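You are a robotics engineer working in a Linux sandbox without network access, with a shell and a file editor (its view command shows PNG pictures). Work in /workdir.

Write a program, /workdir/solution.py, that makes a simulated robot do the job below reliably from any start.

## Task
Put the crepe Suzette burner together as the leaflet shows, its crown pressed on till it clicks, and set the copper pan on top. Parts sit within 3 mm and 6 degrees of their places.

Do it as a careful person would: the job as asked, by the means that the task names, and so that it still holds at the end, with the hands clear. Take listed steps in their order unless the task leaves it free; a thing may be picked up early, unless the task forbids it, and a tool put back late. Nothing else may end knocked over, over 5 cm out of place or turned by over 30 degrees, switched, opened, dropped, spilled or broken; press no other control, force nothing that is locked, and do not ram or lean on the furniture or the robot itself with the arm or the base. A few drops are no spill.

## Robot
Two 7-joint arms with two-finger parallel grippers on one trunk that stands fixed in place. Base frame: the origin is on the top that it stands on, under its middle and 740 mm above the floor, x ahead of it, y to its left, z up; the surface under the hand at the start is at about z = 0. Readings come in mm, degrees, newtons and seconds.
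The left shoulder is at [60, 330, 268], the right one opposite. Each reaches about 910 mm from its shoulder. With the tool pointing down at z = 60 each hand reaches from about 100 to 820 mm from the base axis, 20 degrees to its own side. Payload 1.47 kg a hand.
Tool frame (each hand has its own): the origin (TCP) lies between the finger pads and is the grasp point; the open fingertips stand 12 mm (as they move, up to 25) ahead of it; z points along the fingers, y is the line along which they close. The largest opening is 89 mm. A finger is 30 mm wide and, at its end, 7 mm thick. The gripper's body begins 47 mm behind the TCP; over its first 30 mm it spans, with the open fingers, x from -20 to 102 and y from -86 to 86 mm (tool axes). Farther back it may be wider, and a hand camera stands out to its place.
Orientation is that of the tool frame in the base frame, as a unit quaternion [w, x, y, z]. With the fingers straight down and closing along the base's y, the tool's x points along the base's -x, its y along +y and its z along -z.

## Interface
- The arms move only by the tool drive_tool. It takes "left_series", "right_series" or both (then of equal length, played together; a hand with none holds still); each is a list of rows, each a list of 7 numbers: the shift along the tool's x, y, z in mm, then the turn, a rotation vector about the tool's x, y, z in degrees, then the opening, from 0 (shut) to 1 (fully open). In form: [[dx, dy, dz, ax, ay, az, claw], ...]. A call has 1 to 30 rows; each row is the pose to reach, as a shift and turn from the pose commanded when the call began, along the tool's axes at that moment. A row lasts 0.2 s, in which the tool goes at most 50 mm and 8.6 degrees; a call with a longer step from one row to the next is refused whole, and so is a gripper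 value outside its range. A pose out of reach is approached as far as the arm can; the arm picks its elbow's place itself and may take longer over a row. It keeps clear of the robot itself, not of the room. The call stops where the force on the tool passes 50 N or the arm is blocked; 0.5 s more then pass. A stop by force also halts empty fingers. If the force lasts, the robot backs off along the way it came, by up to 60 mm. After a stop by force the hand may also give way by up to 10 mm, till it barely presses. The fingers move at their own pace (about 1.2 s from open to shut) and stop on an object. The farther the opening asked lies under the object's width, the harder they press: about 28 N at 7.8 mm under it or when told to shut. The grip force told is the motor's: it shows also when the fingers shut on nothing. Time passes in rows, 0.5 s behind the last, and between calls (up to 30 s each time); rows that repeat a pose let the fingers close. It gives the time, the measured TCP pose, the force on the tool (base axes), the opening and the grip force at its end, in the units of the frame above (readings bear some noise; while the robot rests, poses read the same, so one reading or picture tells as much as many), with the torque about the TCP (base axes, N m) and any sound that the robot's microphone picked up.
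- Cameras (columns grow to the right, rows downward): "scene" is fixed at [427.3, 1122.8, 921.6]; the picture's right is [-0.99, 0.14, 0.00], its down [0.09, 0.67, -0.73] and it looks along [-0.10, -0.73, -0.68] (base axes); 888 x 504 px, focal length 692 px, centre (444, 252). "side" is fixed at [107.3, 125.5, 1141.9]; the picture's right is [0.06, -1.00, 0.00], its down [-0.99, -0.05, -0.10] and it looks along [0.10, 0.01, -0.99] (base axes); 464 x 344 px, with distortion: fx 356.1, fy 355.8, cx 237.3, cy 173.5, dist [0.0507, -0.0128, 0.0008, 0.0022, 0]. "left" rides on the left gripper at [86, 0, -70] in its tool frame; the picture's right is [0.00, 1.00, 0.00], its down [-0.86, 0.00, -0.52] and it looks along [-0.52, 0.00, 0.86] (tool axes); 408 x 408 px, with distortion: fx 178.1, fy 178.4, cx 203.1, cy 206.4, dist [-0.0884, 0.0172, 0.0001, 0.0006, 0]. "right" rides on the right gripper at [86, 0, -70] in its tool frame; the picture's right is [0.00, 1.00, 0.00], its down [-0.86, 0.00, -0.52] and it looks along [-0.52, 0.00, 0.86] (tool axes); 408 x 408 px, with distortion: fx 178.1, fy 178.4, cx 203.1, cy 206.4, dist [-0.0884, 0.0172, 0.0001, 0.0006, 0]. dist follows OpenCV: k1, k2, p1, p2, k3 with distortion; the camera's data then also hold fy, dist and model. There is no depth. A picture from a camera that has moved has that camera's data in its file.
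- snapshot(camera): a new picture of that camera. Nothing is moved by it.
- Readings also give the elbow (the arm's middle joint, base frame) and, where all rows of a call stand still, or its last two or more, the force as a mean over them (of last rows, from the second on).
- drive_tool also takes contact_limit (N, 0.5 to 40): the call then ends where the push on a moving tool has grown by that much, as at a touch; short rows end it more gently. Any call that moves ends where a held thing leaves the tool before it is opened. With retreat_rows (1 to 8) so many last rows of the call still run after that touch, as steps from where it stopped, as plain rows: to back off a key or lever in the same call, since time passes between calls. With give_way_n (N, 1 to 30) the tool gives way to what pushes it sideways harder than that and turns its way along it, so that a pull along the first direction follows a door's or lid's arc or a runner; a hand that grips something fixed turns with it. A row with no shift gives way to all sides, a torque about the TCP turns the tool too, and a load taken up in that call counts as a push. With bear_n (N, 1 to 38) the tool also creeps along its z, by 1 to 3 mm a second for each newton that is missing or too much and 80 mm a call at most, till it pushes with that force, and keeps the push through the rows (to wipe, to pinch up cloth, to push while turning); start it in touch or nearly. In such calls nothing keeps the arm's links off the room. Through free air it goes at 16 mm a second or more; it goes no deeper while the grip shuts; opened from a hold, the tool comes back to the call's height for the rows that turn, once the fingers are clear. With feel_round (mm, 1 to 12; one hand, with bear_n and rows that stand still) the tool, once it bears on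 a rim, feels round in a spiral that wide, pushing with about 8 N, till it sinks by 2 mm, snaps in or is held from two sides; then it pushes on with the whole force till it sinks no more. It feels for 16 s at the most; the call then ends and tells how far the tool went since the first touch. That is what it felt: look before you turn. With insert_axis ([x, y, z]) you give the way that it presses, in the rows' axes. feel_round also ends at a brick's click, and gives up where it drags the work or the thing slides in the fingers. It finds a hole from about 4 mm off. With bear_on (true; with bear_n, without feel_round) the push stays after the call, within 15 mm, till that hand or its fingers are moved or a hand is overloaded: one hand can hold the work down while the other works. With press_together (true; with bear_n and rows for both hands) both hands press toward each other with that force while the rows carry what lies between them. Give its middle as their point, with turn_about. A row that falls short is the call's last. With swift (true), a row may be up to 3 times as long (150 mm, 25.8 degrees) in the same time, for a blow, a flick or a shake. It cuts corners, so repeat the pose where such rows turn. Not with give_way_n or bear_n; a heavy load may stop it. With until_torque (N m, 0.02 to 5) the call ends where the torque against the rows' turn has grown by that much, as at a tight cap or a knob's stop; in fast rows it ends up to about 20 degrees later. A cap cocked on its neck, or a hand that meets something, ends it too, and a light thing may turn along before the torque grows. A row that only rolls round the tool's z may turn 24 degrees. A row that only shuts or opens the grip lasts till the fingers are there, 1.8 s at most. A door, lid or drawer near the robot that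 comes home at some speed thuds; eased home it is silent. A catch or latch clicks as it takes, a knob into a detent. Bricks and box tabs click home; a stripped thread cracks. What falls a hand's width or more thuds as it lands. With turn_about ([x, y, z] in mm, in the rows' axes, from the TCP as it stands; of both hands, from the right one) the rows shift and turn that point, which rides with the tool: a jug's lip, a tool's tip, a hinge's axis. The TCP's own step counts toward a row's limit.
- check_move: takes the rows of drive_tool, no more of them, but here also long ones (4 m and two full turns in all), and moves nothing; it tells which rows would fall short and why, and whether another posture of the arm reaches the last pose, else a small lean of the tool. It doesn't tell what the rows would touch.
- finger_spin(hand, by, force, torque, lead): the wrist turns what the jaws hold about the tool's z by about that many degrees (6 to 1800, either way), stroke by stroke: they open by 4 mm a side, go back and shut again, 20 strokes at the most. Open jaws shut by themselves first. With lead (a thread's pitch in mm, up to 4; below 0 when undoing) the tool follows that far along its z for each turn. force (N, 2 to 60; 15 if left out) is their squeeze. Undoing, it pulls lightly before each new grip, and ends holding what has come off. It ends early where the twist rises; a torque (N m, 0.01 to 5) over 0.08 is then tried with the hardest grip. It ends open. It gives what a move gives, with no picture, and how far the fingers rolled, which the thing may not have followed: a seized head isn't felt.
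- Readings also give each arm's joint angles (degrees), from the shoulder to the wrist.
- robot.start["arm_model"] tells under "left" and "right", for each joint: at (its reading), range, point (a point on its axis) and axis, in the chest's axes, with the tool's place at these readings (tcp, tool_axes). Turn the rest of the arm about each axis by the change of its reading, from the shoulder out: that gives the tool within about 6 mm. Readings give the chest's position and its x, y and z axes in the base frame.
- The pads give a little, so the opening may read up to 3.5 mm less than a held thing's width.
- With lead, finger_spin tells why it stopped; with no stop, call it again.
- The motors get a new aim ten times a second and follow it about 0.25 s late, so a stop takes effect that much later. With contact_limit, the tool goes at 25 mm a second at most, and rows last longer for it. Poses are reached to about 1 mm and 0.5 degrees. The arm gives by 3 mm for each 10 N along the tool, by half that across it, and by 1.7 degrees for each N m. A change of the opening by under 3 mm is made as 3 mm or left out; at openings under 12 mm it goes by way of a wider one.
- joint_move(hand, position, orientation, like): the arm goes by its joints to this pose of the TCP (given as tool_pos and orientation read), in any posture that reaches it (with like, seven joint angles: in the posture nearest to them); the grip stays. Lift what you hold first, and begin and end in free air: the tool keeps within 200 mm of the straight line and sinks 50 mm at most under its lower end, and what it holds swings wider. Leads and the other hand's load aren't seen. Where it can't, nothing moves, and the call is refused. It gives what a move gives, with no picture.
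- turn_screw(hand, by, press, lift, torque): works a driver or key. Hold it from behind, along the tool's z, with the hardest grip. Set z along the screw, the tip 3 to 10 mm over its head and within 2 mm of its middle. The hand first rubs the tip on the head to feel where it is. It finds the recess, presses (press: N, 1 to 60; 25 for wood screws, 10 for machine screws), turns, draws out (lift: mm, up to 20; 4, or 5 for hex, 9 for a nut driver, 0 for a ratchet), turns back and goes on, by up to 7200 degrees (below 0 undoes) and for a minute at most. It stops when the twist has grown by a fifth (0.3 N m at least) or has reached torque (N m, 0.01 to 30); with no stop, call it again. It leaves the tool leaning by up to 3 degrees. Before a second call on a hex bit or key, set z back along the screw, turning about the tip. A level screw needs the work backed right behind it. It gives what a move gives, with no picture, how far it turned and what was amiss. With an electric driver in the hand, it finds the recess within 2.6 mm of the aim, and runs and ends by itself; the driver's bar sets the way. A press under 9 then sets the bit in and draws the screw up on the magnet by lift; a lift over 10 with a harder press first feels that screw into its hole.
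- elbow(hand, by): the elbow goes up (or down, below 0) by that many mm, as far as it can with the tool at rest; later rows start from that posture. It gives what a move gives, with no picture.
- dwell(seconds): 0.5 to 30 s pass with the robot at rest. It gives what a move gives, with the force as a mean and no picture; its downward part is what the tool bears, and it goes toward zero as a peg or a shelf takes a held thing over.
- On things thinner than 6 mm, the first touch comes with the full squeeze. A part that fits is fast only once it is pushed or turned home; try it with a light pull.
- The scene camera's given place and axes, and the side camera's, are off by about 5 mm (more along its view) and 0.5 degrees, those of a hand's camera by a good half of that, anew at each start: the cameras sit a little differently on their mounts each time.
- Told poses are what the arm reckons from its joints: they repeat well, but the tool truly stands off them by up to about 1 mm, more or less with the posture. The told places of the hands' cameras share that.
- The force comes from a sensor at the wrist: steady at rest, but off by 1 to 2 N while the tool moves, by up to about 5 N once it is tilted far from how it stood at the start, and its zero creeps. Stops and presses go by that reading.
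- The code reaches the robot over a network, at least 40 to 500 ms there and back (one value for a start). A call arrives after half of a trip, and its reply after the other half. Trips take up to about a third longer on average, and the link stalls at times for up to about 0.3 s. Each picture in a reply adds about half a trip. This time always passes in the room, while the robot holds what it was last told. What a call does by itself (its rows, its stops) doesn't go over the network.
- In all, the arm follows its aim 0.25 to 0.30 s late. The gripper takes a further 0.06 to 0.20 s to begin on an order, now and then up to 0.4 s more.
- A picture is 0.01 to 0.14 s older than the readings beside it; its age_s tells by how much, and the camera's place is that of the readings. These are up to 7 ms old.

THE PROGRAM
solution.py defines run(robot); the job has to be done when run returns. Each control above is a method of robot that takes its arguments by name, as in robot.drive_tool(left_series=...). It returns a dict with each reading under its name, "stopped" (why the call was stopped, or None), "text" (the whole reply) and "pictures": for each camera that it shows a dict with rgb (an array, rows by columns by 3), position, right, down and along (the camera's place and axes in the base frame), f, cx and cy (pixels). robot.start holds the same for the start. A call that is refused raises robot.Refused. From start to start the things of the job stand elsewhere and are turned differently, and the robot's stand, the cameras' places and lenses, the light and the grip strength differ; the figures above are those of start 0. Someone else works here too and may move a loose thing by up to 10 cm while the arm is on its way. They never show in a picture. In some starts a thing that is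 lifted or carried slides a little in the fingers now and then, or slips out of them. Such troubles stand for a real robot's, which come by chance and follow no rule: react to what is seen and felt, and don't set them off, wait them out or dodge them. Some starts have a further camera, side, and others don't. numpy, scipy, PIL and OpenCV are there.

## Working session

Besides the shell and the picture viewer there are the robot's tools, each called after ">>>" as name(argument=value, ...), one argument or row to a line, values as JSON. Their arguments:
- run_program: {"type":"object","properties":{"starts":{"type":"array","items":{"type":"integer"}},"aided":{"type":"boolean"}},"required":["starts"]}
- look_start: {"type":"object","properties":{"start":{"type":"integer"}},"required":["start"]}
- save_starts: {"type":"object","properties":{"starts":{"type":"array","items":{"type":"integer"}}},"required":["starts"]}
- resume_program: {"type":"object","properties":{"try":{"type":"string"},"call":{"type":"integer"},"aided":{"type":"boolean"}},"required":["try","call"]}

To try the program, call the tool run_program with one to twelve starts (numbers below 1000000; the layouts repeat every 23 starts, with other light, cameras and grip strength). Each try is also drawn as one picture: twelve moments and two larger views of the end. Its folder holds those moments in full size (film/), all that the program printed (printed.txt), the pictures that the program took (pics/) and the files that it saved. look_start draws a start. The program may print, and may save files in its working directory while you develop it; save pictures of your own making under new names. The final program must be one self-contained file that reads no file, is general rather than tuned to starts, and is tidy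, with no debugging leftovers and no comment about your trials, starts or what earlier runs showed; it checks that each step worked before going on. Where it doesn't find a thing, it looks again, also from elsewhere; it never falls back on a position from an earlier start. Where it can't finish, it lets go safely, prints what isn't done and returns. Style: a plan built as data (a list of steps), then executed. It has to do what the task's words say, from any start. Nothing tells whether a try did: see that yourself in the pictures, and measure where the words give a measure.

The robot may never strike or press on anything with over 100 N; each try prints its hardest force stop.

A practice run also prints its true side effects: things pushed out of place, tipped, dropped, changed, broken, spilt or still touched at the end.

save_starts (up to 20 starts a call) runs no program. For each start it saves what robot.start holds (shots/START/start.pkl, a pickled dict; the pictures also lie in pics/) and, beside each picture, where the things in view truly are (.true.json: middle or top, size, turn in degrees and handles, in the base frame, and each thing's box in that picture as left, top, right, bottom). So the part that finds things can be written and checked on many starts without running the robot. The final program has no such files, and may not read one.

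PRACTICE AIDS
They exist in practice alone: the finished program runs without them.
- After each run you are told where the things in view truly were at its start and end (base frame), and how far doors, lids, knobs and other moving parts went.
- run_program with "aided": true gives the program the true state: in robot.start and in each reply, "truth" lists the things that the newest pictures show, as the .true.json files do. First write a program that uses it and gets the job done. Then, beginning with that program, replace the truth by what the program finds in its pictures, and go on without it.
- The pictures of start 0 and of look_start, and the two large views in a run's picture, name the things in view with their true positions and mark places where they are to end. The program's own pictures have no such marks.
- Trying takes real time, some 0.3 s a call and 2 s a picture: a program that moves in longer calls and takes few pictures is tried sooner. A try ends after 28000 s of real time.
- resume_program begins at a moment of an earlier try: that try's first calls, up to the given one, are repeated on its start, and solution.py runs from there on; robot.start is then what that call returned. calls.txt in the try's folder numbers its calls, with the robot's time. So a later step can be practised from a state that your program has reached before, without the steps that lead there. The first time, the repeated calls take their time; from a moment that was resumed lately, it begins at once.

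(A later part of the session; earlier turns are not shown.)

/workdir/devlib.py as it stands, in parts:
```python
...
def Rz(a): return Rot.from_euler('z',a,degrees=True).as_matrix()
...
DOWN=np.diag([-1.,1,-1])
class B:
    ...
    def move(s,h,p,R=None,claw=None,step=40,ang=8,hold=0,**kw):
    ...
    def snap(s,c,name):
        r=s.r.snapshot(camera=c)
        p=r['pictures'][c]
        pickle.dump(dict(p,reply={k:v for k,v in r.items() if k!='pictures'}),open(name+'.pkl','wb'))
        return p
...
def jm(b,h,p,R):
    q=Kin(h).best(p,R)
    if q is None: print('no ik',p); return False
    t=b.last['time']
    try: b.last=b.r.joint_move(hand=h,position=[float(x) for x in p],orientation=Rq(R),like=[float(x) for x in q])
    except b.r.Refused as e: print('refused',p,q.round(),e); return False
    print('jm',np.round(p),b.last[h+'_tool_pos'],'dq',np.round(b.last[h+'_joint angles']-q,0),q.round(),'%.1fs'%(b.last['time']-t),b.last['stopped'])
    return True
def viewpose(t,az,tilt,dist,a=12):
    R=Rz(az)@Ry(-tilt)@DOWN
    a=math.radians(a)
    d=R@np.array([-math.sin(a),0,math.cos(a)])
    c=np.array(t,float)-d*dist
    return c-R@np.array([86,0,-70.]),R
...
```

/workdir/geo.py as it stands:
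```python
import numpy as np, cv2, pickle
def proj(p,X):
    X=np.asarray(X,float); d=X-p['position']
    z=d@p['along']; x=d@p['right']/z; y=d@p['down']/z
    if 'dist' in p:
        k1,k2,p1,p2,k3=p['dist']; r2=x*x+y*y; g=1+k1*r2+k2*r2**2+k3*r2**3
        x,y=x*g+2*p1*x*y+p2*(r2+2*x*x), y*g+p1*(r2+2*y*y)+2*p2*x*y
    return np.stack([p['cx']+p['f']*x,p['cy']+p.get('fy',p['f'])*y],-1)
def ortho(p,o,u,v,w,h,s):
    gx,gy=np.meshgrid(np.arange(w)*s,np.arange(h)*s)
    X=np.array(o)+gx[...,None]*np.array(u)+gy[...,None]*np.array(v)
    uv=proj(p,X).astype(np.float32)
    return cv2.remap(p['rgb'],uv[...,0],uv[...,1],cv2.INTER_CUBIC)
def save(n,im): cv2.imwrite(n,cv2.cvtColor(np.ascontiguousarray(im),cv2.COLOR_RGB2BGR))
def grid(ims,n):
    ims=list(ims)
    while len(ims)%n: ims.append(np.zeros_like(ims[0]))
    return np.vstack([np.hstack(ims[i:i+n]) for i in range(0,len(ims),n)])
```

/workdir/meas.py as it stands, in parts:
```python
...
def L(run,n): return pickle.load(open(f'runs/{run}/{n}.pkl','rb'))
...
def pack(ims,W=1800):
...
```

View /workdir/v/a.png

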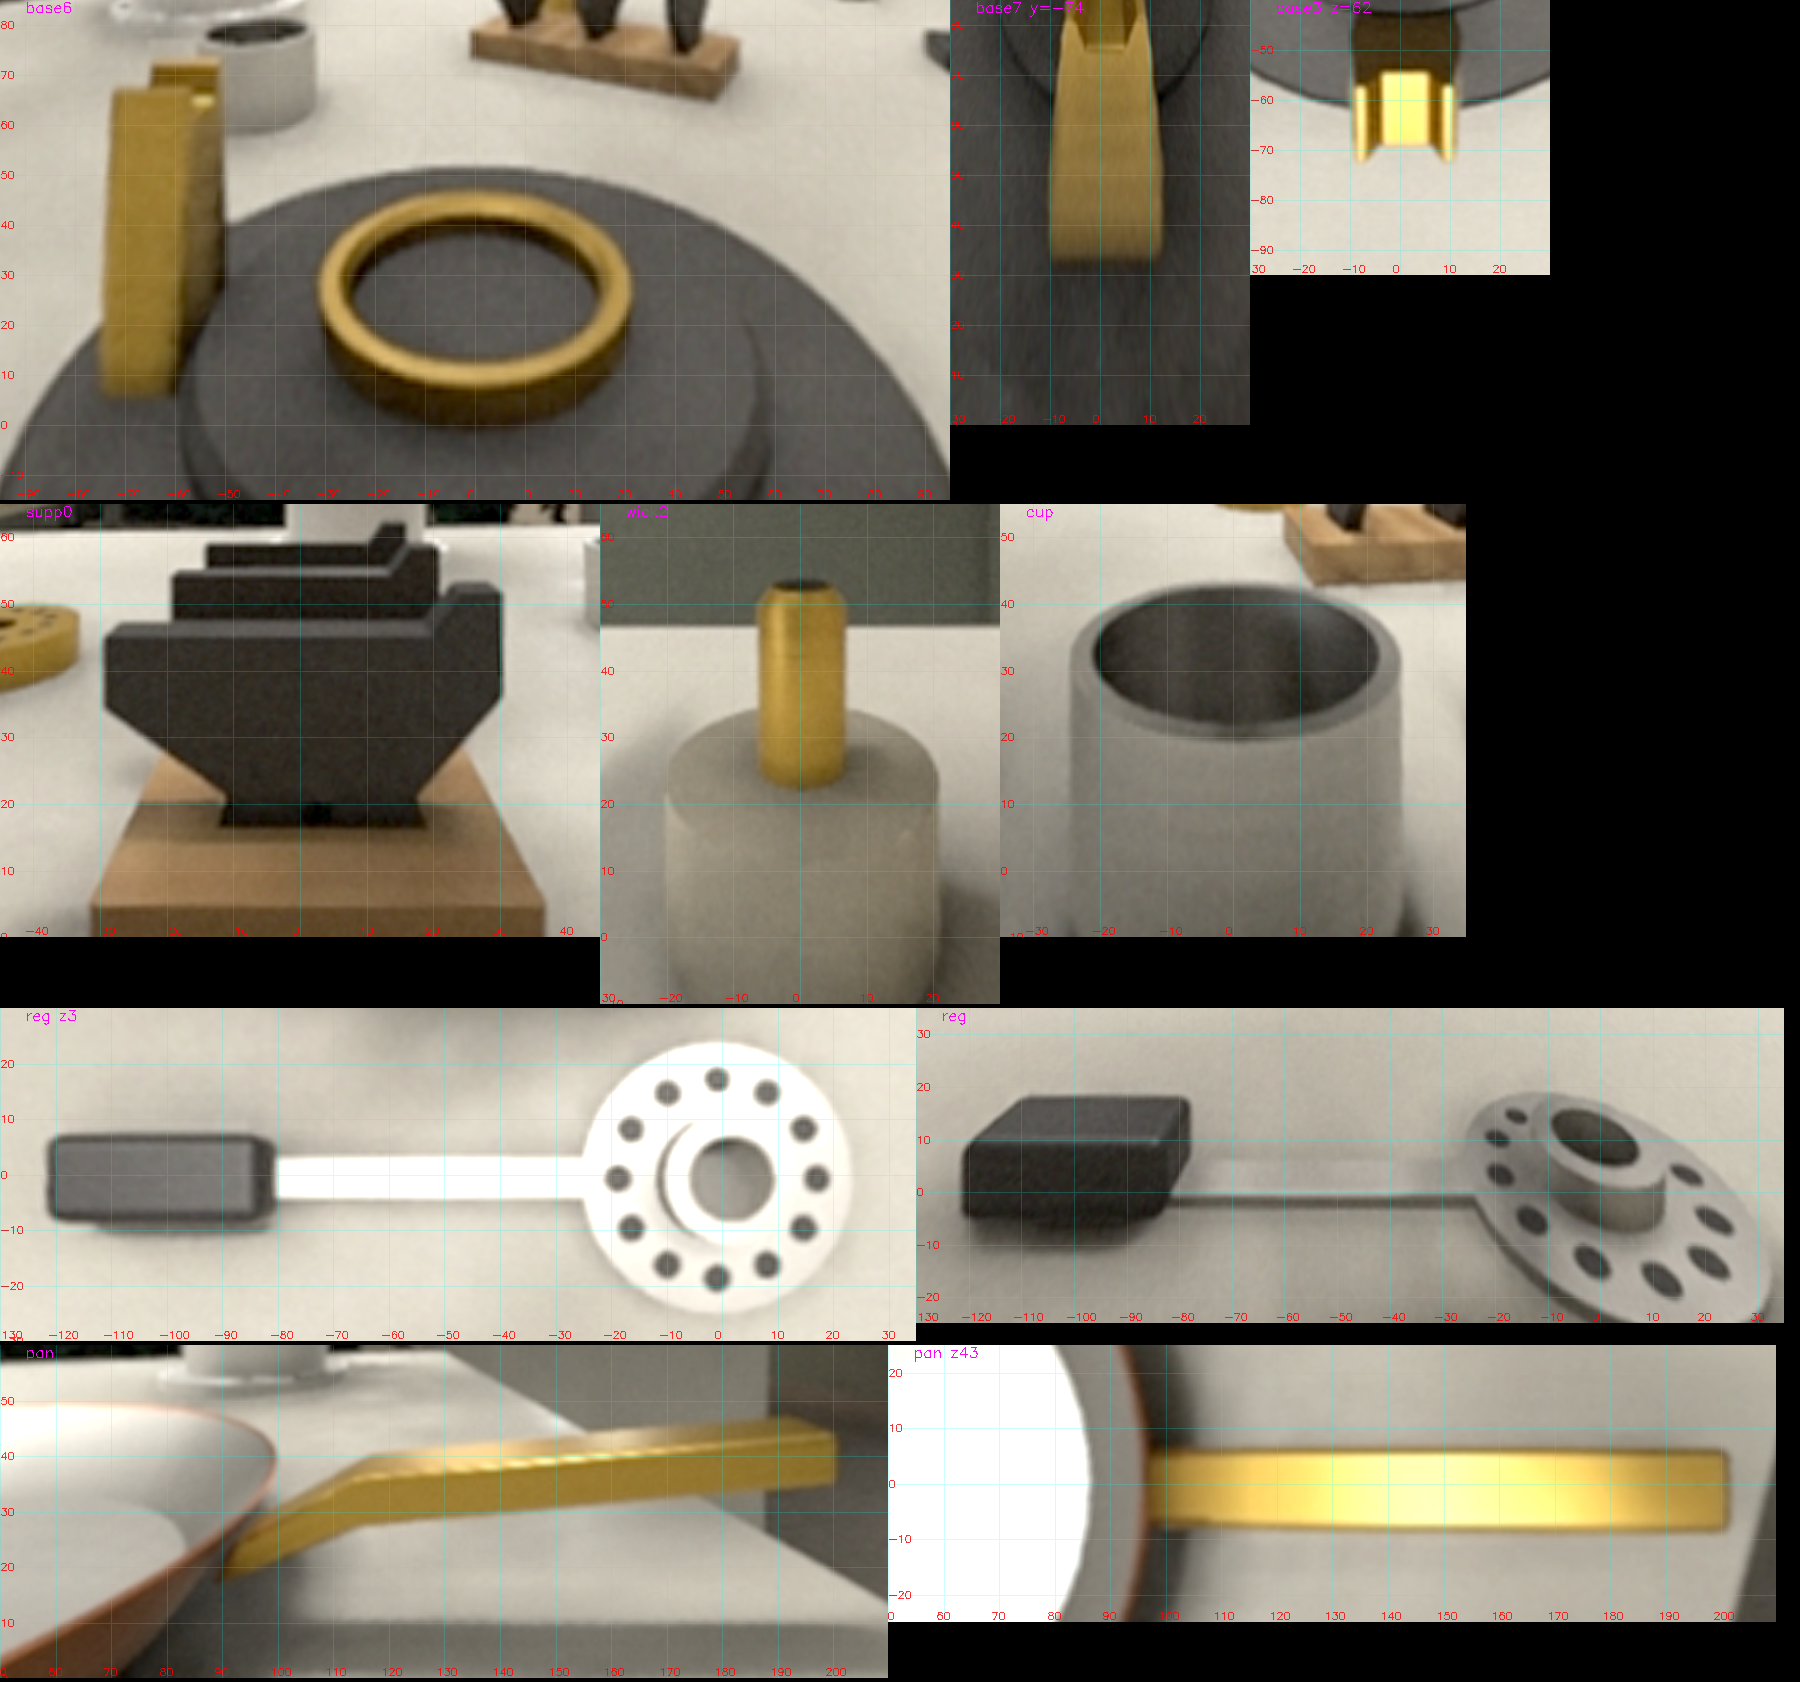

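```bash
cd /workdir; mkdir -p src; cat > src/a_geom.py <<'E'
import itertools
from dataclasses import dataclass

import cv2
import numpy as np
from scipy.spatial.transform import Rotation

# ----------------------------------------------------------------------------
# Geometry. Lengths are in mm, angles in degrees, poses are 4 x 4 matrices.
# ----------------------------------------------------------------------------

X, Y, Z = 0, 1, 2


def spin(axis, degrees):
    """Rotation matrices about one coordinate axis."""
    angle = np.radians(np.asarray(degrees, float))
    i, j = ((1, 2), (2, 0), (0, 1))[axis]
    matrix = np.zeros(angle.shape + (3, 3))
    matrix[..., axis, axis] = 1
    matrix[..., i, i] = matrix[..., j, j] = np.cos(angle)
    matrix[..., j, i] = np.sin(angle)
    matrix[..., i, j] = -np.sin(angle)
    return matrix


def frame(position=(0, 0, 0), rotation=np.eye(3)):
    pose = np.eye(4)
    pose[:3, :3], pose[:3, 3] = rotation, position
    return pose


def shift(x=0.0, y=0.0, z=0.0):
    return frame((x, y, z))


def turn(axis, degrees):
    return frame(rotation=spin(axis, degrees))


def upright(x, y, z=0.0, yaw=0.0):
    return frame((x, y, z), spin(Z, yaw))


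def inverse(pose):
    return frame(-pose[:3, :3].T @ pose[:3, 3], pose[:3, :3].T)


def carry(pose, points):
    return np.asarray(points, float) @ pose[:3, :3].T + pose[:3, 3]


def from_twist(twist):
    """The pose for a shift and a rotation vector."""
    return frame(twist[:3], Rotation.from_rotvec(twist[3:], degrees=True).as_matrix())


def to_twist(pose):
    return np.r_[pose[:3, 3], Rotation.from_matrix(pose[:3, :3]).as_rotvec(degrees=True)]


def wrap(degrees, period=360):
    return (np.asarray(degrees) + period / 2) % period - period / 2


def heading(vector):
    return float(np.degrees(np.arctan2(vector[1], vector[0])))


def yaw_of(pose):
    return heading(pose[:3, X])


def lean_of(pose):
    return float(np.degrees(np.arccos(np.clip(pose[Z, Z], -1, 1))))


def length(vectors):
    return np.linalg.norm(vectors, axis=-1)


def between(values, low, high):
    return (values > low) & (values < high)
E
cat > devfit.py <<'E'
import sys,pickle
exec(open('src/a_geom.py').read())
from scipy.optimize import least_squares
from geo import save,grid
from meas import L,pack
def circle(r,z,x=0,y=0,arc=(0,360),n=None):
    n=n or 60
    a=np.radians(arc[0]+(np.arange(n)+.5)/n*(arc[1]-arc[0])); c,s=np.cos(a),np.sin(a)
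    return np.c_[x+r*c,y+r*s,z+0*a,-s,c,0*a]
def line(a,b,n=10):
    a,b=np.array(a,float),np.array(b,float); t=(np.arange(n)+1)/(n+1)
    return np.c_[a+t[:,None]*(b-a),np.tile((b-a)/length(b-a),(n,1))]
def walls(r,z0,z1,eye,n=10):
    b=np.arctan2(eye[1],eye[0]); d=np.arccos(min(r/np.hypot(*eye[:2]),1))
    return np.vstack([line((r*np.cos(a),r*np.sin(a),z0),(r*np.cos(a),r*np.sin(a),z1),n) for a in (b-d,b+d)])
class V:
    def __init__(s,p):
        s.p=p; s.rgb=p['rgb']
        s.told=frame(p['position'],Rotation.from_matrix(np.c_[p['right'],p['down'],p['along']]).as_matrix())
        im=cv2.resize(p['rgb'].astype(np.float32),None,fx=2,fy=2,interpolation=cv2.INTER_CUBIC)
        im=cv2.GaussianBlur(im,(0,0),1.0)
        gx=cv2.Sobel(im,-1,1,0,scale=.25);gy=cv2.Sobel(im,-1,0,1,scale=.25)
        s.J=np.dstack([(gx*gx).mean(2),(gx*gy).mean(2),(gy*gy).mean(2)])
    def px(s,c):
        p=s.p; x=c[...,0]/c[...,2];y=c[...,1]/c[...,2]
        k1,k2,p1,p2,k3=p['dist']; r2=x*x+y*y; g=1+k1*r2+k2*r2**2+k3*r2**3
        return np.stack([p['cx']+p['f']*(x*g+2*p1*x*y+p2*(r2+2*x*x)),p['cy']+p['fy']*(y*g+p1*(r2+2*y*y)+2*p2*x*y)],-1)
    def find(s,uv,n,R):
        o=np.arange(-R,R+.01,.25); q=(uv[:,None]+o[:,None]*n[:,None])*2+.5
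        J=cv2.remap(s.J,q[...,0].astype(np.float32),q[...,1].astype(np.float32),cv2.INTER_CUBIC)
        a,b=n[:,:1],n[:,1:]
        e=np.sqrt(np.maximum(0,J[...,0]*a*a+2*J[...,1]*a*b+J[...,2]*b*b)); t=np.sqrt(np.maximum(0,J[...,0]*b*b-2*J[...,1]*a*b+J[...,2]*a*a))
        pk=(e[:,1:-1]>e[:,:-2])&(e[:,1:-1]>=e[:,2:])&(e[:,1:-1]>2.5)&(e[:,1:-1]>2*t[:,1:-1])
        sc=pk*np.sqrt(e[:,1:-1])*np.exp(-.5*(o[1:-1]/(R*.5))**2); k=sc.argmax(1)+1; i=np.arange(len(k))
        d=.5*(e[i,k-1]-e[i,k+1])/np.minimum(e[i,k-1]-2*e[i,k]+e[i,k+1],-1e-6)
        return o[k]+.25*d,sc.max(1)>0,e[i,k]
def visible(solid,P,eye):
    d=eye-P; d/=length(d)[:,None]; t=np.arange(1.5,170,1.2)
    Q=P[:,None]+t[:,None]*d[:,None]
    return ~solid(Q[...,0],Q[...,1],Q[...,2]).any(1)
def bundle(model,par,free,views,pose,he,fit_he=False,sig=(9,9,.01,.01,.01,9),Rs=(4,3,2,1.5,1.2,1.2),out=None,zoom=3):
    par=dict(par); free=free.split(); x0=np.r_[np.zeros(6),he,[par[k] for k in free],np.zeros(3*len(views))]; x=x0.copy()
    sg=np.r_[sig,[5,5,5,.6,.6,.6] if fit_he else [.001]*6,[5.]*len(free),[.3]*(3*len(views))]
    def geo(x):
        p=dict(par); p.update(zip(free,x[12:])); T=pose@from_twist(x[:6]); o=[]
        for i,v in enumerate(views):
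            C=inverse(shift(*x[12+len(free)+3*i:][:3])@v.told@from_twist(x[6:12]))@T; eye=inverse(C)[:3,3]
            E,solid=model(type('P',(),p),eye); o.append((np.vstack(E),C,eye,solid))
        return o
    for R in Rs:
        M=[]
        for v,(E,C,eye,solid) in zip(views,geo(x)):
            uv=v.px(carry(C,E[:,:3])); t=v.px(carry(C,E[:,:3]+.1*E[:,3:]))-uv; n=t[:,::-1]*[1,-1]/length(t)[:,None]
            vis=visible(solid,E[:,:3],eye)&(uv>4).all(1)&(uv[:,0]<403)&(uv[:,1]<235)&(length(t)>.03)
            d,ok,e=v.find(uv,n,R); M.append((uv+d[:,None]*n,n,vis&ok,vis,uv,e))
        def res(x):
            r=[(((v.px(carry(C,E[:,:3]))-m[0])*m[1]).sum(1)*np.minimum(1,m[5]/10))[m[2]] for v,(E,C,_,_),m in zip(views,geo(x),M)]
            r=np.concatenate(r)/.3; c=R/1.2
            return np.r_[np.sign(r)*c*np.sqrt(np.log1p((r/c)**2)),(x-x0)/sg]
        x=least_squares(res,x,x_scale=np.minimum(sg,1),max_nfev=8).x
    T=pose@from_twist(x[:6])
    print(model.__name__,'pose',T[:3,3].round(2),round(yaw_of(T),2),'he',x[6:12].round(2).tolist(),'rms',res(x).std().round(2))
    print('  ',{k:round(float(v),2) for k,v in zip(free,x[12:])})
    ims=[]
    for v,m in zip(views,M):
        uv=m[4][m[3]]; lo=np.maximum(uv.min(0)-8,0).astype(int); hi=(uv.max(0)+8).astype(int)
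        im=cv2.resize((255*np.clip(v.rgb[lo[1]:hi[1],lo[0]:hi[0]]/200.,0,1)**.7).astype(np.uint8),None,fx=zoom,fy=zoom,interpolation=cv2.INTER_CUBIC)
        for q,ok in zip(uv,m[2][m[3]]): cv2.circle(im,np.int32(((q-lo+.5)*zoom-.5)*16),10,(0,255,0) if ok else (255,0,0),-1,cv2.LINE_AA,4)
        ims.append(im)
    if out is not None: out+=ims
    return x[6:12],T
E
cat > fit1.py <<'E'
from devfit import *
def base(p,eye):
    E=[circle(p.R,p.h0,n=100),circle(p.R1,p.h1,n=100),circle(p.r2,p.h2,n=80),circle(p.r3,p.h3,n=80),circle(p.ro,p.hr),circle(p.ri,p.hr),circle(p.ro,p.h3),circle(p.R,0,n=100)]
    for s in(1,-1):
        for y in (p.y0,p.y1):
            E+=[line((s*p.wb,y,p.h1),(s*p.wt,y,72),14)]
        E+=[line((s*p.wt,p.y0,72),(s*p.wt,p.y1,72),6),line((s*p.wn,p.y0,p.hn),(s*p.wn,p.y1,p.hn),6),line((s*p.wb,p.y0,p.h1),(s*p.wb,p.y1,p.h1),6)]
    for y in (p.y0,p.y1): E+=[line((-p.wn,y,p.hn),(p.wn,y,p.hn),4),line((-p.wb,y,p.h1),(p.wb,y,p.h1),6)]
    def solid(x,y,z):
        r=np.hypot(x,y)
        return (z<np.interp(r,[p.r3-.3,p.r2-.3,p.r2-.2,p.R1-.3,p.R-.3,p.R-.2],[p.h3,p.h2,p.h1,p.h1,p.h0,0])-.2)|(between(r,p.ri+.3,p.ro-.3)&(z<p.hr-.2))|(between(y,p.y0+.2,p.y1-.2)&(z<np.interp(abs(x),[p.wn,p.wt-2,p.wt,p.wb],[p.hn,72,72,p.h1])-.3)&(abs(x)<p.wb-.2))
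    return E,solid
out=[]
r='006_start10'
he,T=bundle(base,dict(R=85,h0=10,R1=82,h1=12,r2=55,h2=20,r3=53,h3=22,ro=31,ri=26,hr=30,y0=-76,y1=-62,wb=14,wt=9,wn=4.5,hn=66),'R h0 R1 h1 r2 h2 r3 h3 ro ri hr y0 y1 wb wt wn hn',[V(L(r,f'base{k}')) for k in range(8)],upright(404,157,0,-54),np.zeros(6),True,out=out,zoom=2.5)
save('v/a.png',pack(out))
E
time python3 fit1.py
```

```text
base pose [404.25 156.33  -0.  ] -53.87 he [0.05, 1.41, -2.38, 0.03, 0.06, -0.02] rms 0.57
   {'R': 84.56, 'h0': 9.62, 'R1': 83.09, 'h1': 13.3, 'r2': 56.06, 'h2': 19.48, 'r3': 53.83, 'h3': 19.58, 'ro': 30.63, 'ri': 26.76, 'hr': 32.86, 'y0': -67.26, 'y1': -64.01, 'wb': 14.05, 'wt': 8.88, 'wn': 4.45, 'hn': 66.96}
real	0m16.078s
user	0m20.083s
sys	0m0.314s
```

View /workdir/v/a.png

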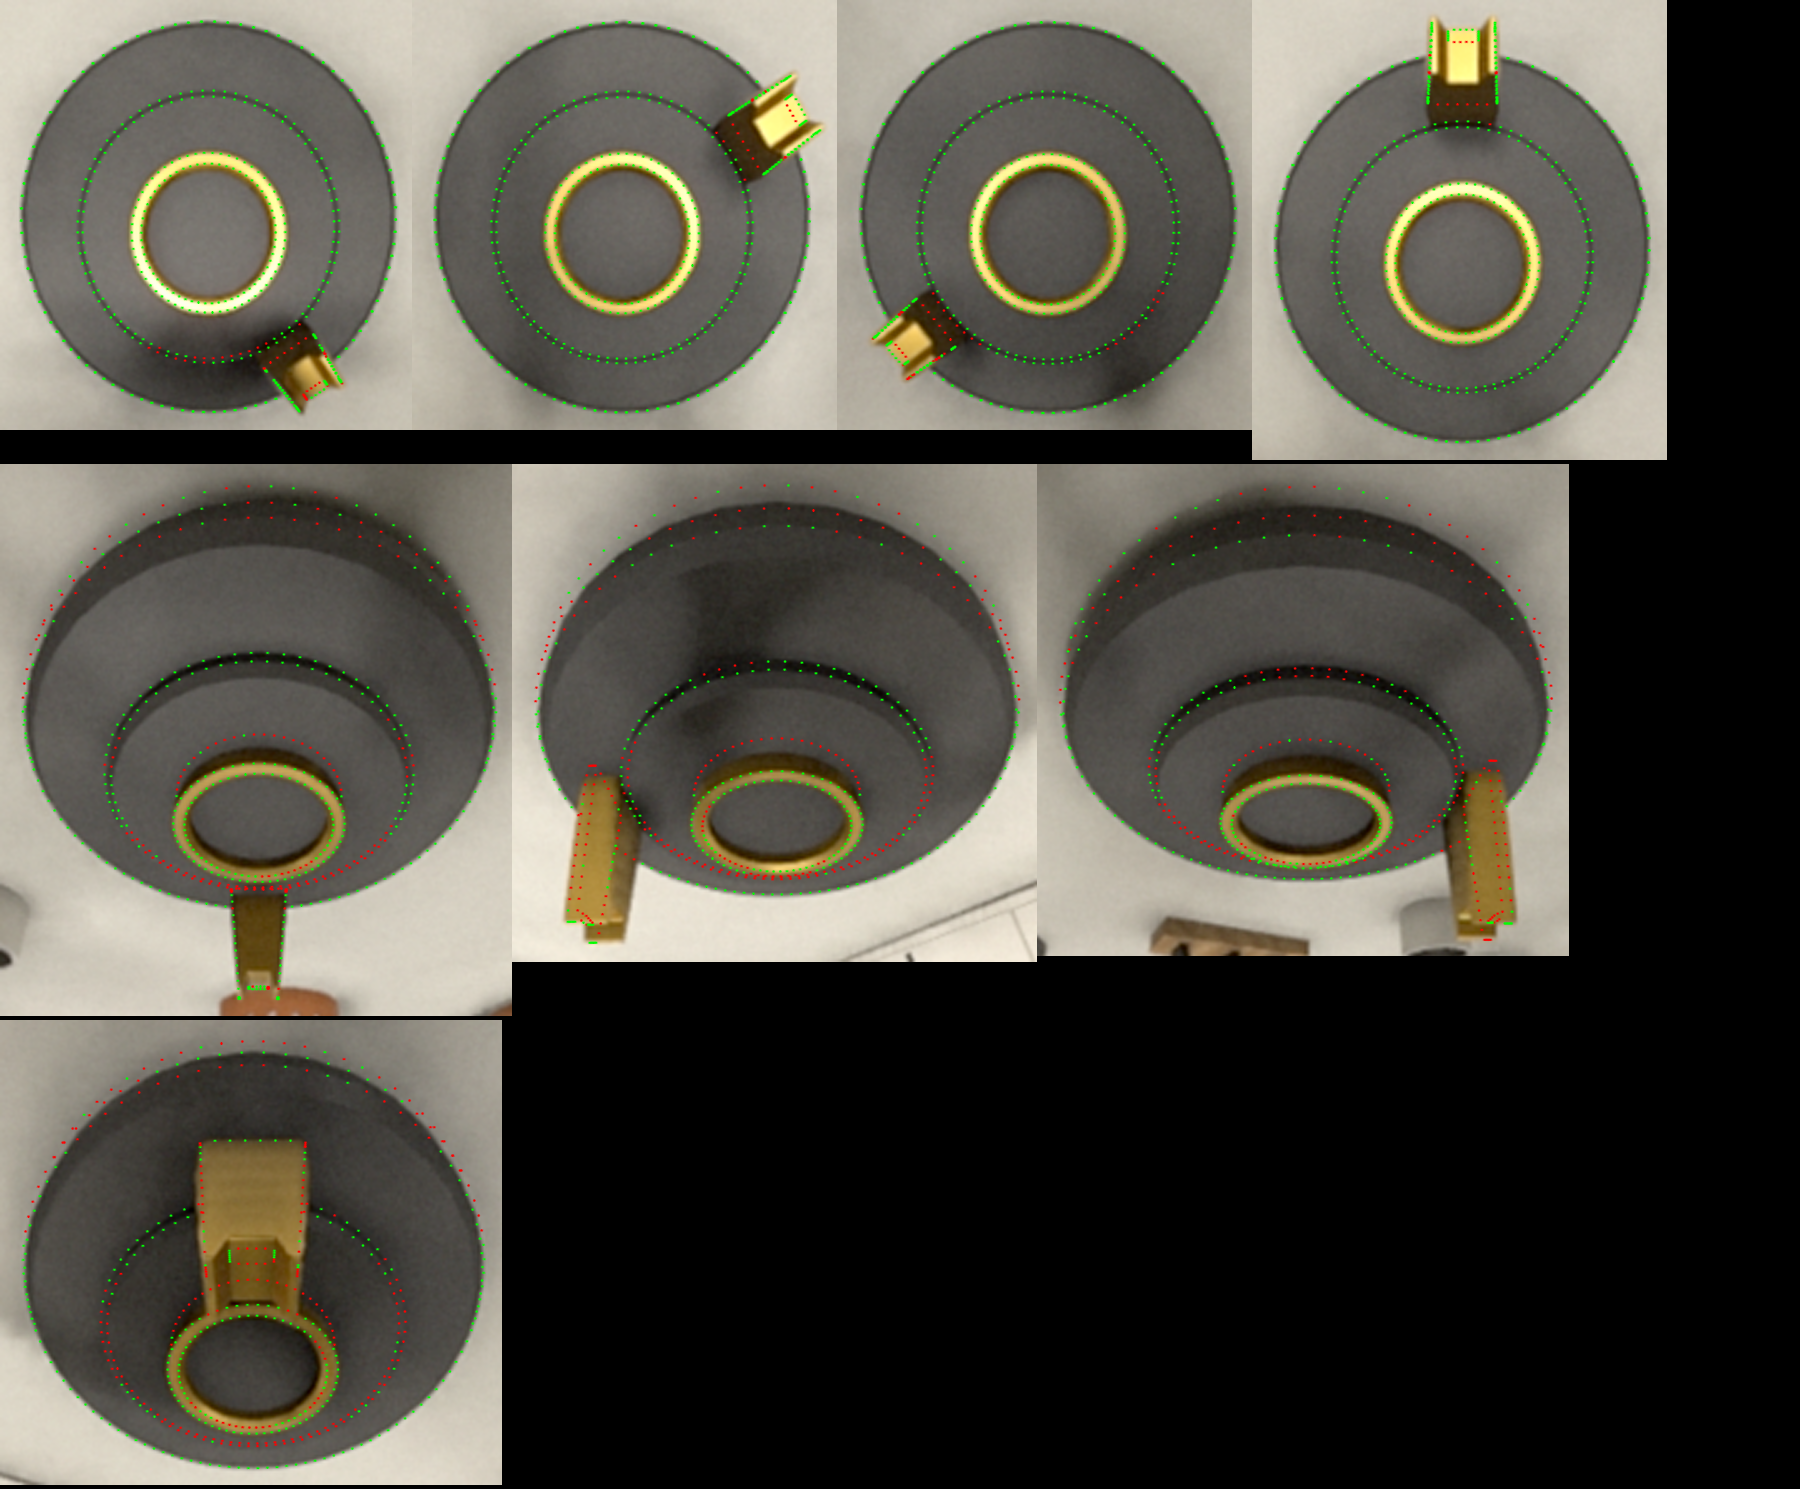

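```bash
cd /workdir; cat > fit1.py <<'E'
from devfit import *
def base(p,eye):
    E=[circle(p.R,p.h0,n=100),circle(p.R1,p.h1,n=100),circle(p.r2,p.h1,n=80),circle(p.r2,p.h2,n=80),circle(p.r3,p.h3,n=80),circle(p.ro,p.hr),circle(p.ri,p.hr),circle(p.ro,p.h3),circle(p.R,p.hb,n=100)]
    for s in(1,-1):
        for y in (p.y0,p.y1):
            E+=[line((s*p.wb,y,p.h1),(s*p.wt,y,72),14)]
        E+=[line((s*p.wt,p.y0,72),(s*p.wt,p.y1,72),6),line((s*p.wn,p.y0,p.hn),(s*p.wn,p.y1,p.hn),6),line((s*p.wb,p.y0,p.h1),(s*p.wb,p.y1,p.h1),6)]
    for y in (p.y0,p.y1): E+=[line((-p.wn,y,p.hn),(p.wn,y,p.hn),4),line((-p.wb,y,p.h1),(p.wb,y,p.h1),6)]
    def solid(x,y,z):
        r=np.hypot(x,y)
        return (z>p.hb)&(z<np.interp(r,[p.r3-.3,p.r2-.3,p.r2-.2,p.R1-.3,p.R-.3,p.R-.2],[p.h3,p.h2,p.h1,p.h1,p.h0,0])-.2)|(between(r,p.ri+.3,p.ro-.3)&(z<p.hr-.2))|(between(y,p.y0+.2,p.y1-.2)&(z<np.interp(abs(x),[p.wn,p.wt-2,p.wt,p.wb],[p.hn,72,72,p.h1])-.3)&(abs(x)<p.wb-.2))
    return E,solid
def cup(p,eye):
    return [circle(p.R,p.h),circle(p.r,p.h),circle(p.R,0),circle(p.r,p.f),walls(p.R,0,p.h,eye)],lambda x,y,z:(np.hypot(x,y)<p.R-.3)&(z<p.h-.2)&((np.hypot(x,y)>p.r+.3)|(z<p.f-.2))
def wick(p,eye):
    return [circle(p.R,p.h),circle(p.Rb,0),walls(p.R,2,p.h,eye),walls(p.r,p.h,p.hs,eye),circle(p.r,p.h,n=20),circle(p.rt,p.ht,n=20)],lambda x,y,z:(np.hypot(x,y)<p.R-.3)&(z<p.h-.2)&(z>2)|(np.hypot(x,y)<p.r-.3)&(z<p.hs)
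def crown(p,eye):
    return [circle(p.R,p.h),circle(p.R,0),walls(p.R,0,p.h,eye,5),circle(p.r,p.h,n=24)],lambda x,y,z:between(np.hypot(x,y),p.r+.3,p.R-.3)&(z<p.h-.2)
def box(x0,x1,y0,y1,z0,z1,n=8):
    E=[]
    for a in(x0,x1):
        for b in (y0,y1): E.append(line((a,b,z0),(a,b,z1),n//2))
        for b in (z0,z1): E.append(line((a,y0,b),(a,y1,b),n))
    for a in(y0,y1):
        for b in (z0,z1): E.append(line((x0,a,b),(x1,a,b),n))
    return E
def reg(p,eye):
    E=[circle(p.R,p.t,arc=(-78,258)),circle(p.R,0,arc=(-78,258)),circle(p.rh,p.hh,n=30),circle(p.ri,p.hh,n=24),circle(p.rh,p.t,n=30)]
    for k in range(12): E.append(circle(p.ra,p.t,p.rc*np.cos(k*np.pi/6),p.rc*np.sin(k*np.pi/6),n=8))
    for s in(1,-1): E+=[line((s*p.w,-25,z),(s*p.w,p.y1,z),20) for z in(0,p.t)]
    E+=box(-p.hw,p.hw,p.y0,p.y1,p.z0,p.z1)
    return E,lambda x,y,z:(np.hypot(x,y)<p.R-.3)&(z<p.t-.2)|between(np.hypot(x,y),p.ri+.3,p.rh-.3)&(z<p.hh-.2)|(abs(x)<p.w-.2)&between(y,p.y0+1,-20)&(z<p.t-.2)|(abs(x)<p.hw-.3)&between(y,p.y0+.3,p.y1-.3)&(z<p.z1-.2)
def prism(pts,h,n=8):
    E=[]
    for a,b in zip(pts,pts[1:]):
        for s in(-h,h): E.append(line((a[0],s,a[1]),(b[0],s,b[1]),n))
    for a in pts: E.append(line((a[0],-h,a[1]),(a[0],h,a[1]),3))
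    return E
def supp(p,eye):
    pts=[(p.xa,p.za),(p.x0,p.zb),(p.x0,p.zt),(p.xc,p.zt),(p.xd,p.zh),(p.x1,p.zh),(p.x1,p.zc),(p.xb,p.za)]
    return prism(pts,p.h),lambda x,y,z:(abs(y)<p.h-.2)&between(x,p.x0+.2,p.x1-.2)&(z<np.interp(x,[p.xc,p.xd],[p.zt,p.zh])-.2)&(z>np.interp(x,[p.x0,p.xa,p.xb,p.x1],[p.zb,p.za,p.za,p.zc])+.2)
def pan(p,eye):
    pts=[(p.x0,p.z0),(p.x1,p.z1),(p.x2,p.z2),(p.x2,p.z2-p.t),(p.x1,p.z1-p.t),(p.x0,p.z0-p.t)]
    return [circle(p.R,p.h,n=120),circle(p.r,p.f,n=100)]+prism(pts,p.w,14),lambda x,y,z:between(z-np.interp(np.hypot(x,y),[p.r,p.R],[p.f,p.h]),-3,-.5)&(np.hypot(x,y)<p.R-.5)|(abs(y)<p.w-.3)&between(x,p.x0,p.x2-.3)&between(z-np.interp(x,[p.x0,p.x1,p.x2],[p.z0,p.z1,p.z2]),-p.t+.3,-.3)
def guard(p,eye):
    E=[]
    for r in (p.R,p.r):
        for k in (-30,90,210):
            E.append(circle(r,84,arc=(k+7,k+113),n=36))
            c,s=np.cos(np.radians(k)),np.sin(np.radians(k))
            for w in(-p.w,p.w): E.append(line((r*c-w*s,r*s+w*c,84),(r*c-w*s,r*s+w*c,p.zn),5))
            E.append(line((r*c-p.w*s,r*s+p.w*c,p.zn),(r*c+p.w*s,r*s-p.w*c,p.zn),3))
        E.append(circle(r,0,arc=(-72,252),n=80))
        for w in(-p.ww,p.ww): E.append(line((w,-np.sqrt(r*r-w*w),0),(w,-np.sqrt(r*r-w*w),p.zw),14))
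        E.append(circle(r,p.zw,arc=(-102,-78),n=10))
    for k in (-30,90,210):
        c,s=np.cos(np.radians(k)),np.sin(np.radians(k))
        for w in(-p.w,p.w): E.append(line((p.r*c-w*s,p.r*s+w*c,84),(p.R*c-w*s,p.R*s+w*c,84),2))
    E.append(walls(p.R,0,84,eye) if np.hypot(*eye[:2])>62 else np.zeros((0,6)))
    def solid(x,y,z):
        a=np.radians(wrap(np.degrees(np.arctan2(y,x))-90,120))
        return between(np.hypot(x,y),p.r+.3,p.R-.3)&(z<83.8)&~((abs(np.sin(a))*58<p.w+.2)&(z>p.zn-.2))&~((abs(x)<p.ww+.2)&(y<0)&(z<p.zw+.2))
    return E,solid
if __name__=='__main__':
    out=[]
    r='006_start10'
    Vs=lambda n,ks,r=r:[V(L(r,f'{n}{k}')) for k in ks]
    def go(m,par,vs,T,he,fit=False,fixed='',**k): return bundle(m,par,' '.join(a for a in par if a not in fixed.split()),vs,T,he,fit,out=out,**k)
    he,T=go(base,dict(R=85,h0=16,R1=82,h1=19.5,r2=55.5,h2=23.5,r3=53,h3=26,ro=30.6,ri=26.7,hr=33,y0=-74,y1=-61,wb=14,wt=9,wn=4.5,hn=67,hb=6),Vs('base',range(8)),upright(404.2,156.3,0,-54),np.array([0,1.4,-2.4,0,0,0]),True,zoom=1.6)
    out[:]=out[4:]
    S=(9,9,2,.01,.01,9)
    go(cup,dict(R=25,r=22,h=36,f=3),Vs('cup',range(2)),upright(232,235),he,zoom=2.2,sig=S,fixed='h')
    go(wick,dict(R=21,Rb=20,h=26,r=6.5,hs=51,rt=4.5,ht=54),Vs('wick',range(4)),upright(403,645),he,zoom=2.2,sig=S,fixed='ht')
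    go(crown,dict(R=29,h=14,r=7.5),Vs('crown',[1]),upright(250,492),he,zoom=2.2,fixed='R')
    go(reg,dict(R=25,t=3,rh=11,ri=7.5,hh=12,ra=2.2,rc=18,w=4,hw=7,y0=-120,y1=-82,z0=0,z1=15),Vs('reg',range(4)),upright(491,439,0,-160)@shift(0,47.5),he,zoom=2,sig=S)
    go(supp,dict(xa=-12,za=22,x0=-32,zb=36,zt=47,xc=20,xd=24,zh=53,x1=32,zc=37,xb=19,h=4),Vs('supp',range(5)),upright(367,392,0,-85),he,zoom=2.2,fixed='x0')
    save('v/a.png',pack(out))
E
time python3 fit1.py
```

```text
base pose [404.24 156.31  -0.  ] -53.93 he [0.05, 1.84, -3.29, 0.09, 0.04, 0.02] rms 0.56
   {'R': 83.66, 'h0': 12.96, 'R1': 83.61, 'h1': 13.07, 'r2': 55.64, 'h2': 21.99, 'r3': 52.7, 'h3': 24.83, 'ro': 30.81, 'ri': 26.93, 'hr': 32.65, 'y0': -69.06, 'y1': -64.43, 'wb': 14.08, 'wt': 8.94, 'wn': 4.53, 'hn': 66.73, 'hb': 3.01}
cup pose [2.3204e+02 2.3496e+02 1.8000e-01] 0.03 he [0.05, 1.84, -3.29, 0.09, 0.04, 0.02] rms 0.47
   {'R': 24.67, 'r': 21.47, 'f': 6.14}
wick pose [4.0310e+02 6.4432e+02 3.8000e-01] -0.01 he [0.05, 1.84, -3.29, 0.09, 0.04, 0.02] rms 0.49
   {'R': 20.6, 'Rb': 19.65, 'h': 26.59, 'r': 6.77, 'hs': 51.0, 'rt': 5.08}
crown pose [250.29 488.7   -0.  ] -1.85 he [0.05, 1.84, -3.29, 0.09, 0.04, 0.02] rms 0.52
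   {'h': 14.11, 'r': 7.8}
reg pose [507.59 394.56   1.1 ] -159.98 he [0.05, 1.84, -3.29, 0.09, 0.04, 0.02] rms 0.56
   {'R': 24.59, 't': 2.99, 'rh': 11.34, 'ri': 7.5, 'hh': 10.81, 'ra': 2.49, 'rc': 18.23, 'w': 3.61, 'hw': 7.5, 'y0': -117.34, 'y1': -82.54, 'z0': 0.12, 'z1': 13.44}
supp pose [367.8  390.36  -0.  ] -84.82 he [0.05, 1.84, -3.29, 0.09, 0.04, 0.02] rms 0.57
   {'xa': -13.44, 'za': 21.86, 'zb': 34.92, 'zt': 46.21, 'xc': 18.82, 'xd': 23.86, 'zh': 52.88, 'x1': 29.92, 'zc': 36.7, 'xb': 16.84, 'h': 3.79}
real	0m32.353s
user	0m46.259s
sys	0m0.269s
```

View /workdir/v/a.png

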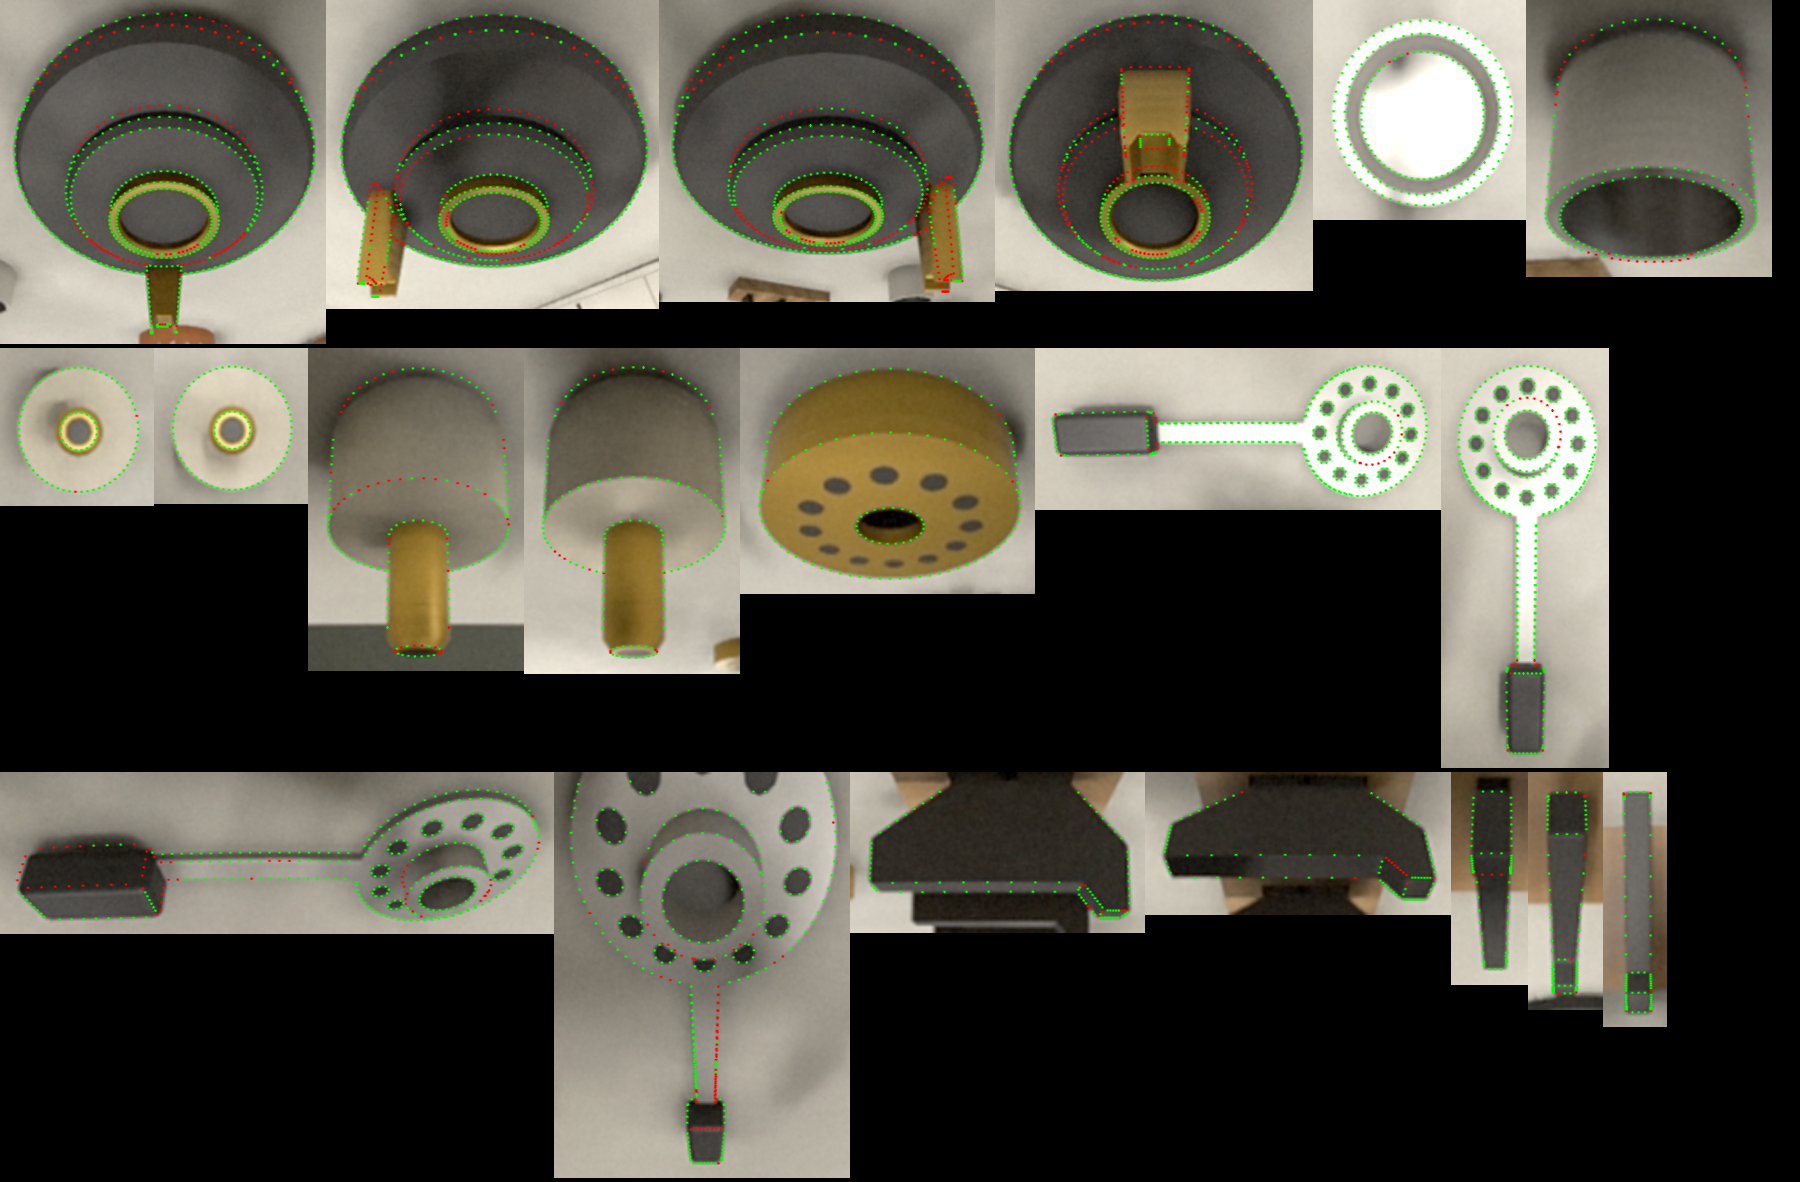

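```bash
cd /workdir; cat > e1.py <<'E'
def run(robot):
    b=B(robot)
    T={}
    for t in robot.start['truth']: T.setdefault(t['name'],[]).append(t)
    pickle.dump(T,open('T.pkl','wb'))
    c=np.array([*T['burner base'][0]['centre'][:2],25])
    jm(b,'right',[200,-650,300],Rz(120)@DOWN)
    for h,az0 in (('left',160),('right',235)):
        k=0
        for daz,tilt,dist,a,side in [(0,0,155,12,0),(0,0,220,0,0),(0,0,330,12,0),(0,0,260,12,110),(0,0,260,12,-110),(0,0,240,36,0),(90,0,160,12,0),(90,0,260,5,60),(-90,0,160,12,0),(-90,0,260,5,-60),(0,40,190,12,0),(30,35,280,20,0)]:
            p,R=viewpose(c,az0+daz,tilt,dist,a); p=p+R[:,1]*side
            q=b.pose(h)[0]
            if q[2]<200: b.move(h,[q[0],q[1],200])
            if not jm(b,h,[p[0],p[1],max(p[2],200)],R): continue
            b.move(h,p,R,hold=3)
            b.snap(h,f'{h}{k}'); k+=1
        q=b.pose(h)[0]; b.move(h,[q[0],q[1],300])
        if h=='left': jm(b,'left',[200,650,300],Rz(240)@DOWN)
E
cat kin.py devlib.py e1.py > solution.py
```

```text
(no output)
```

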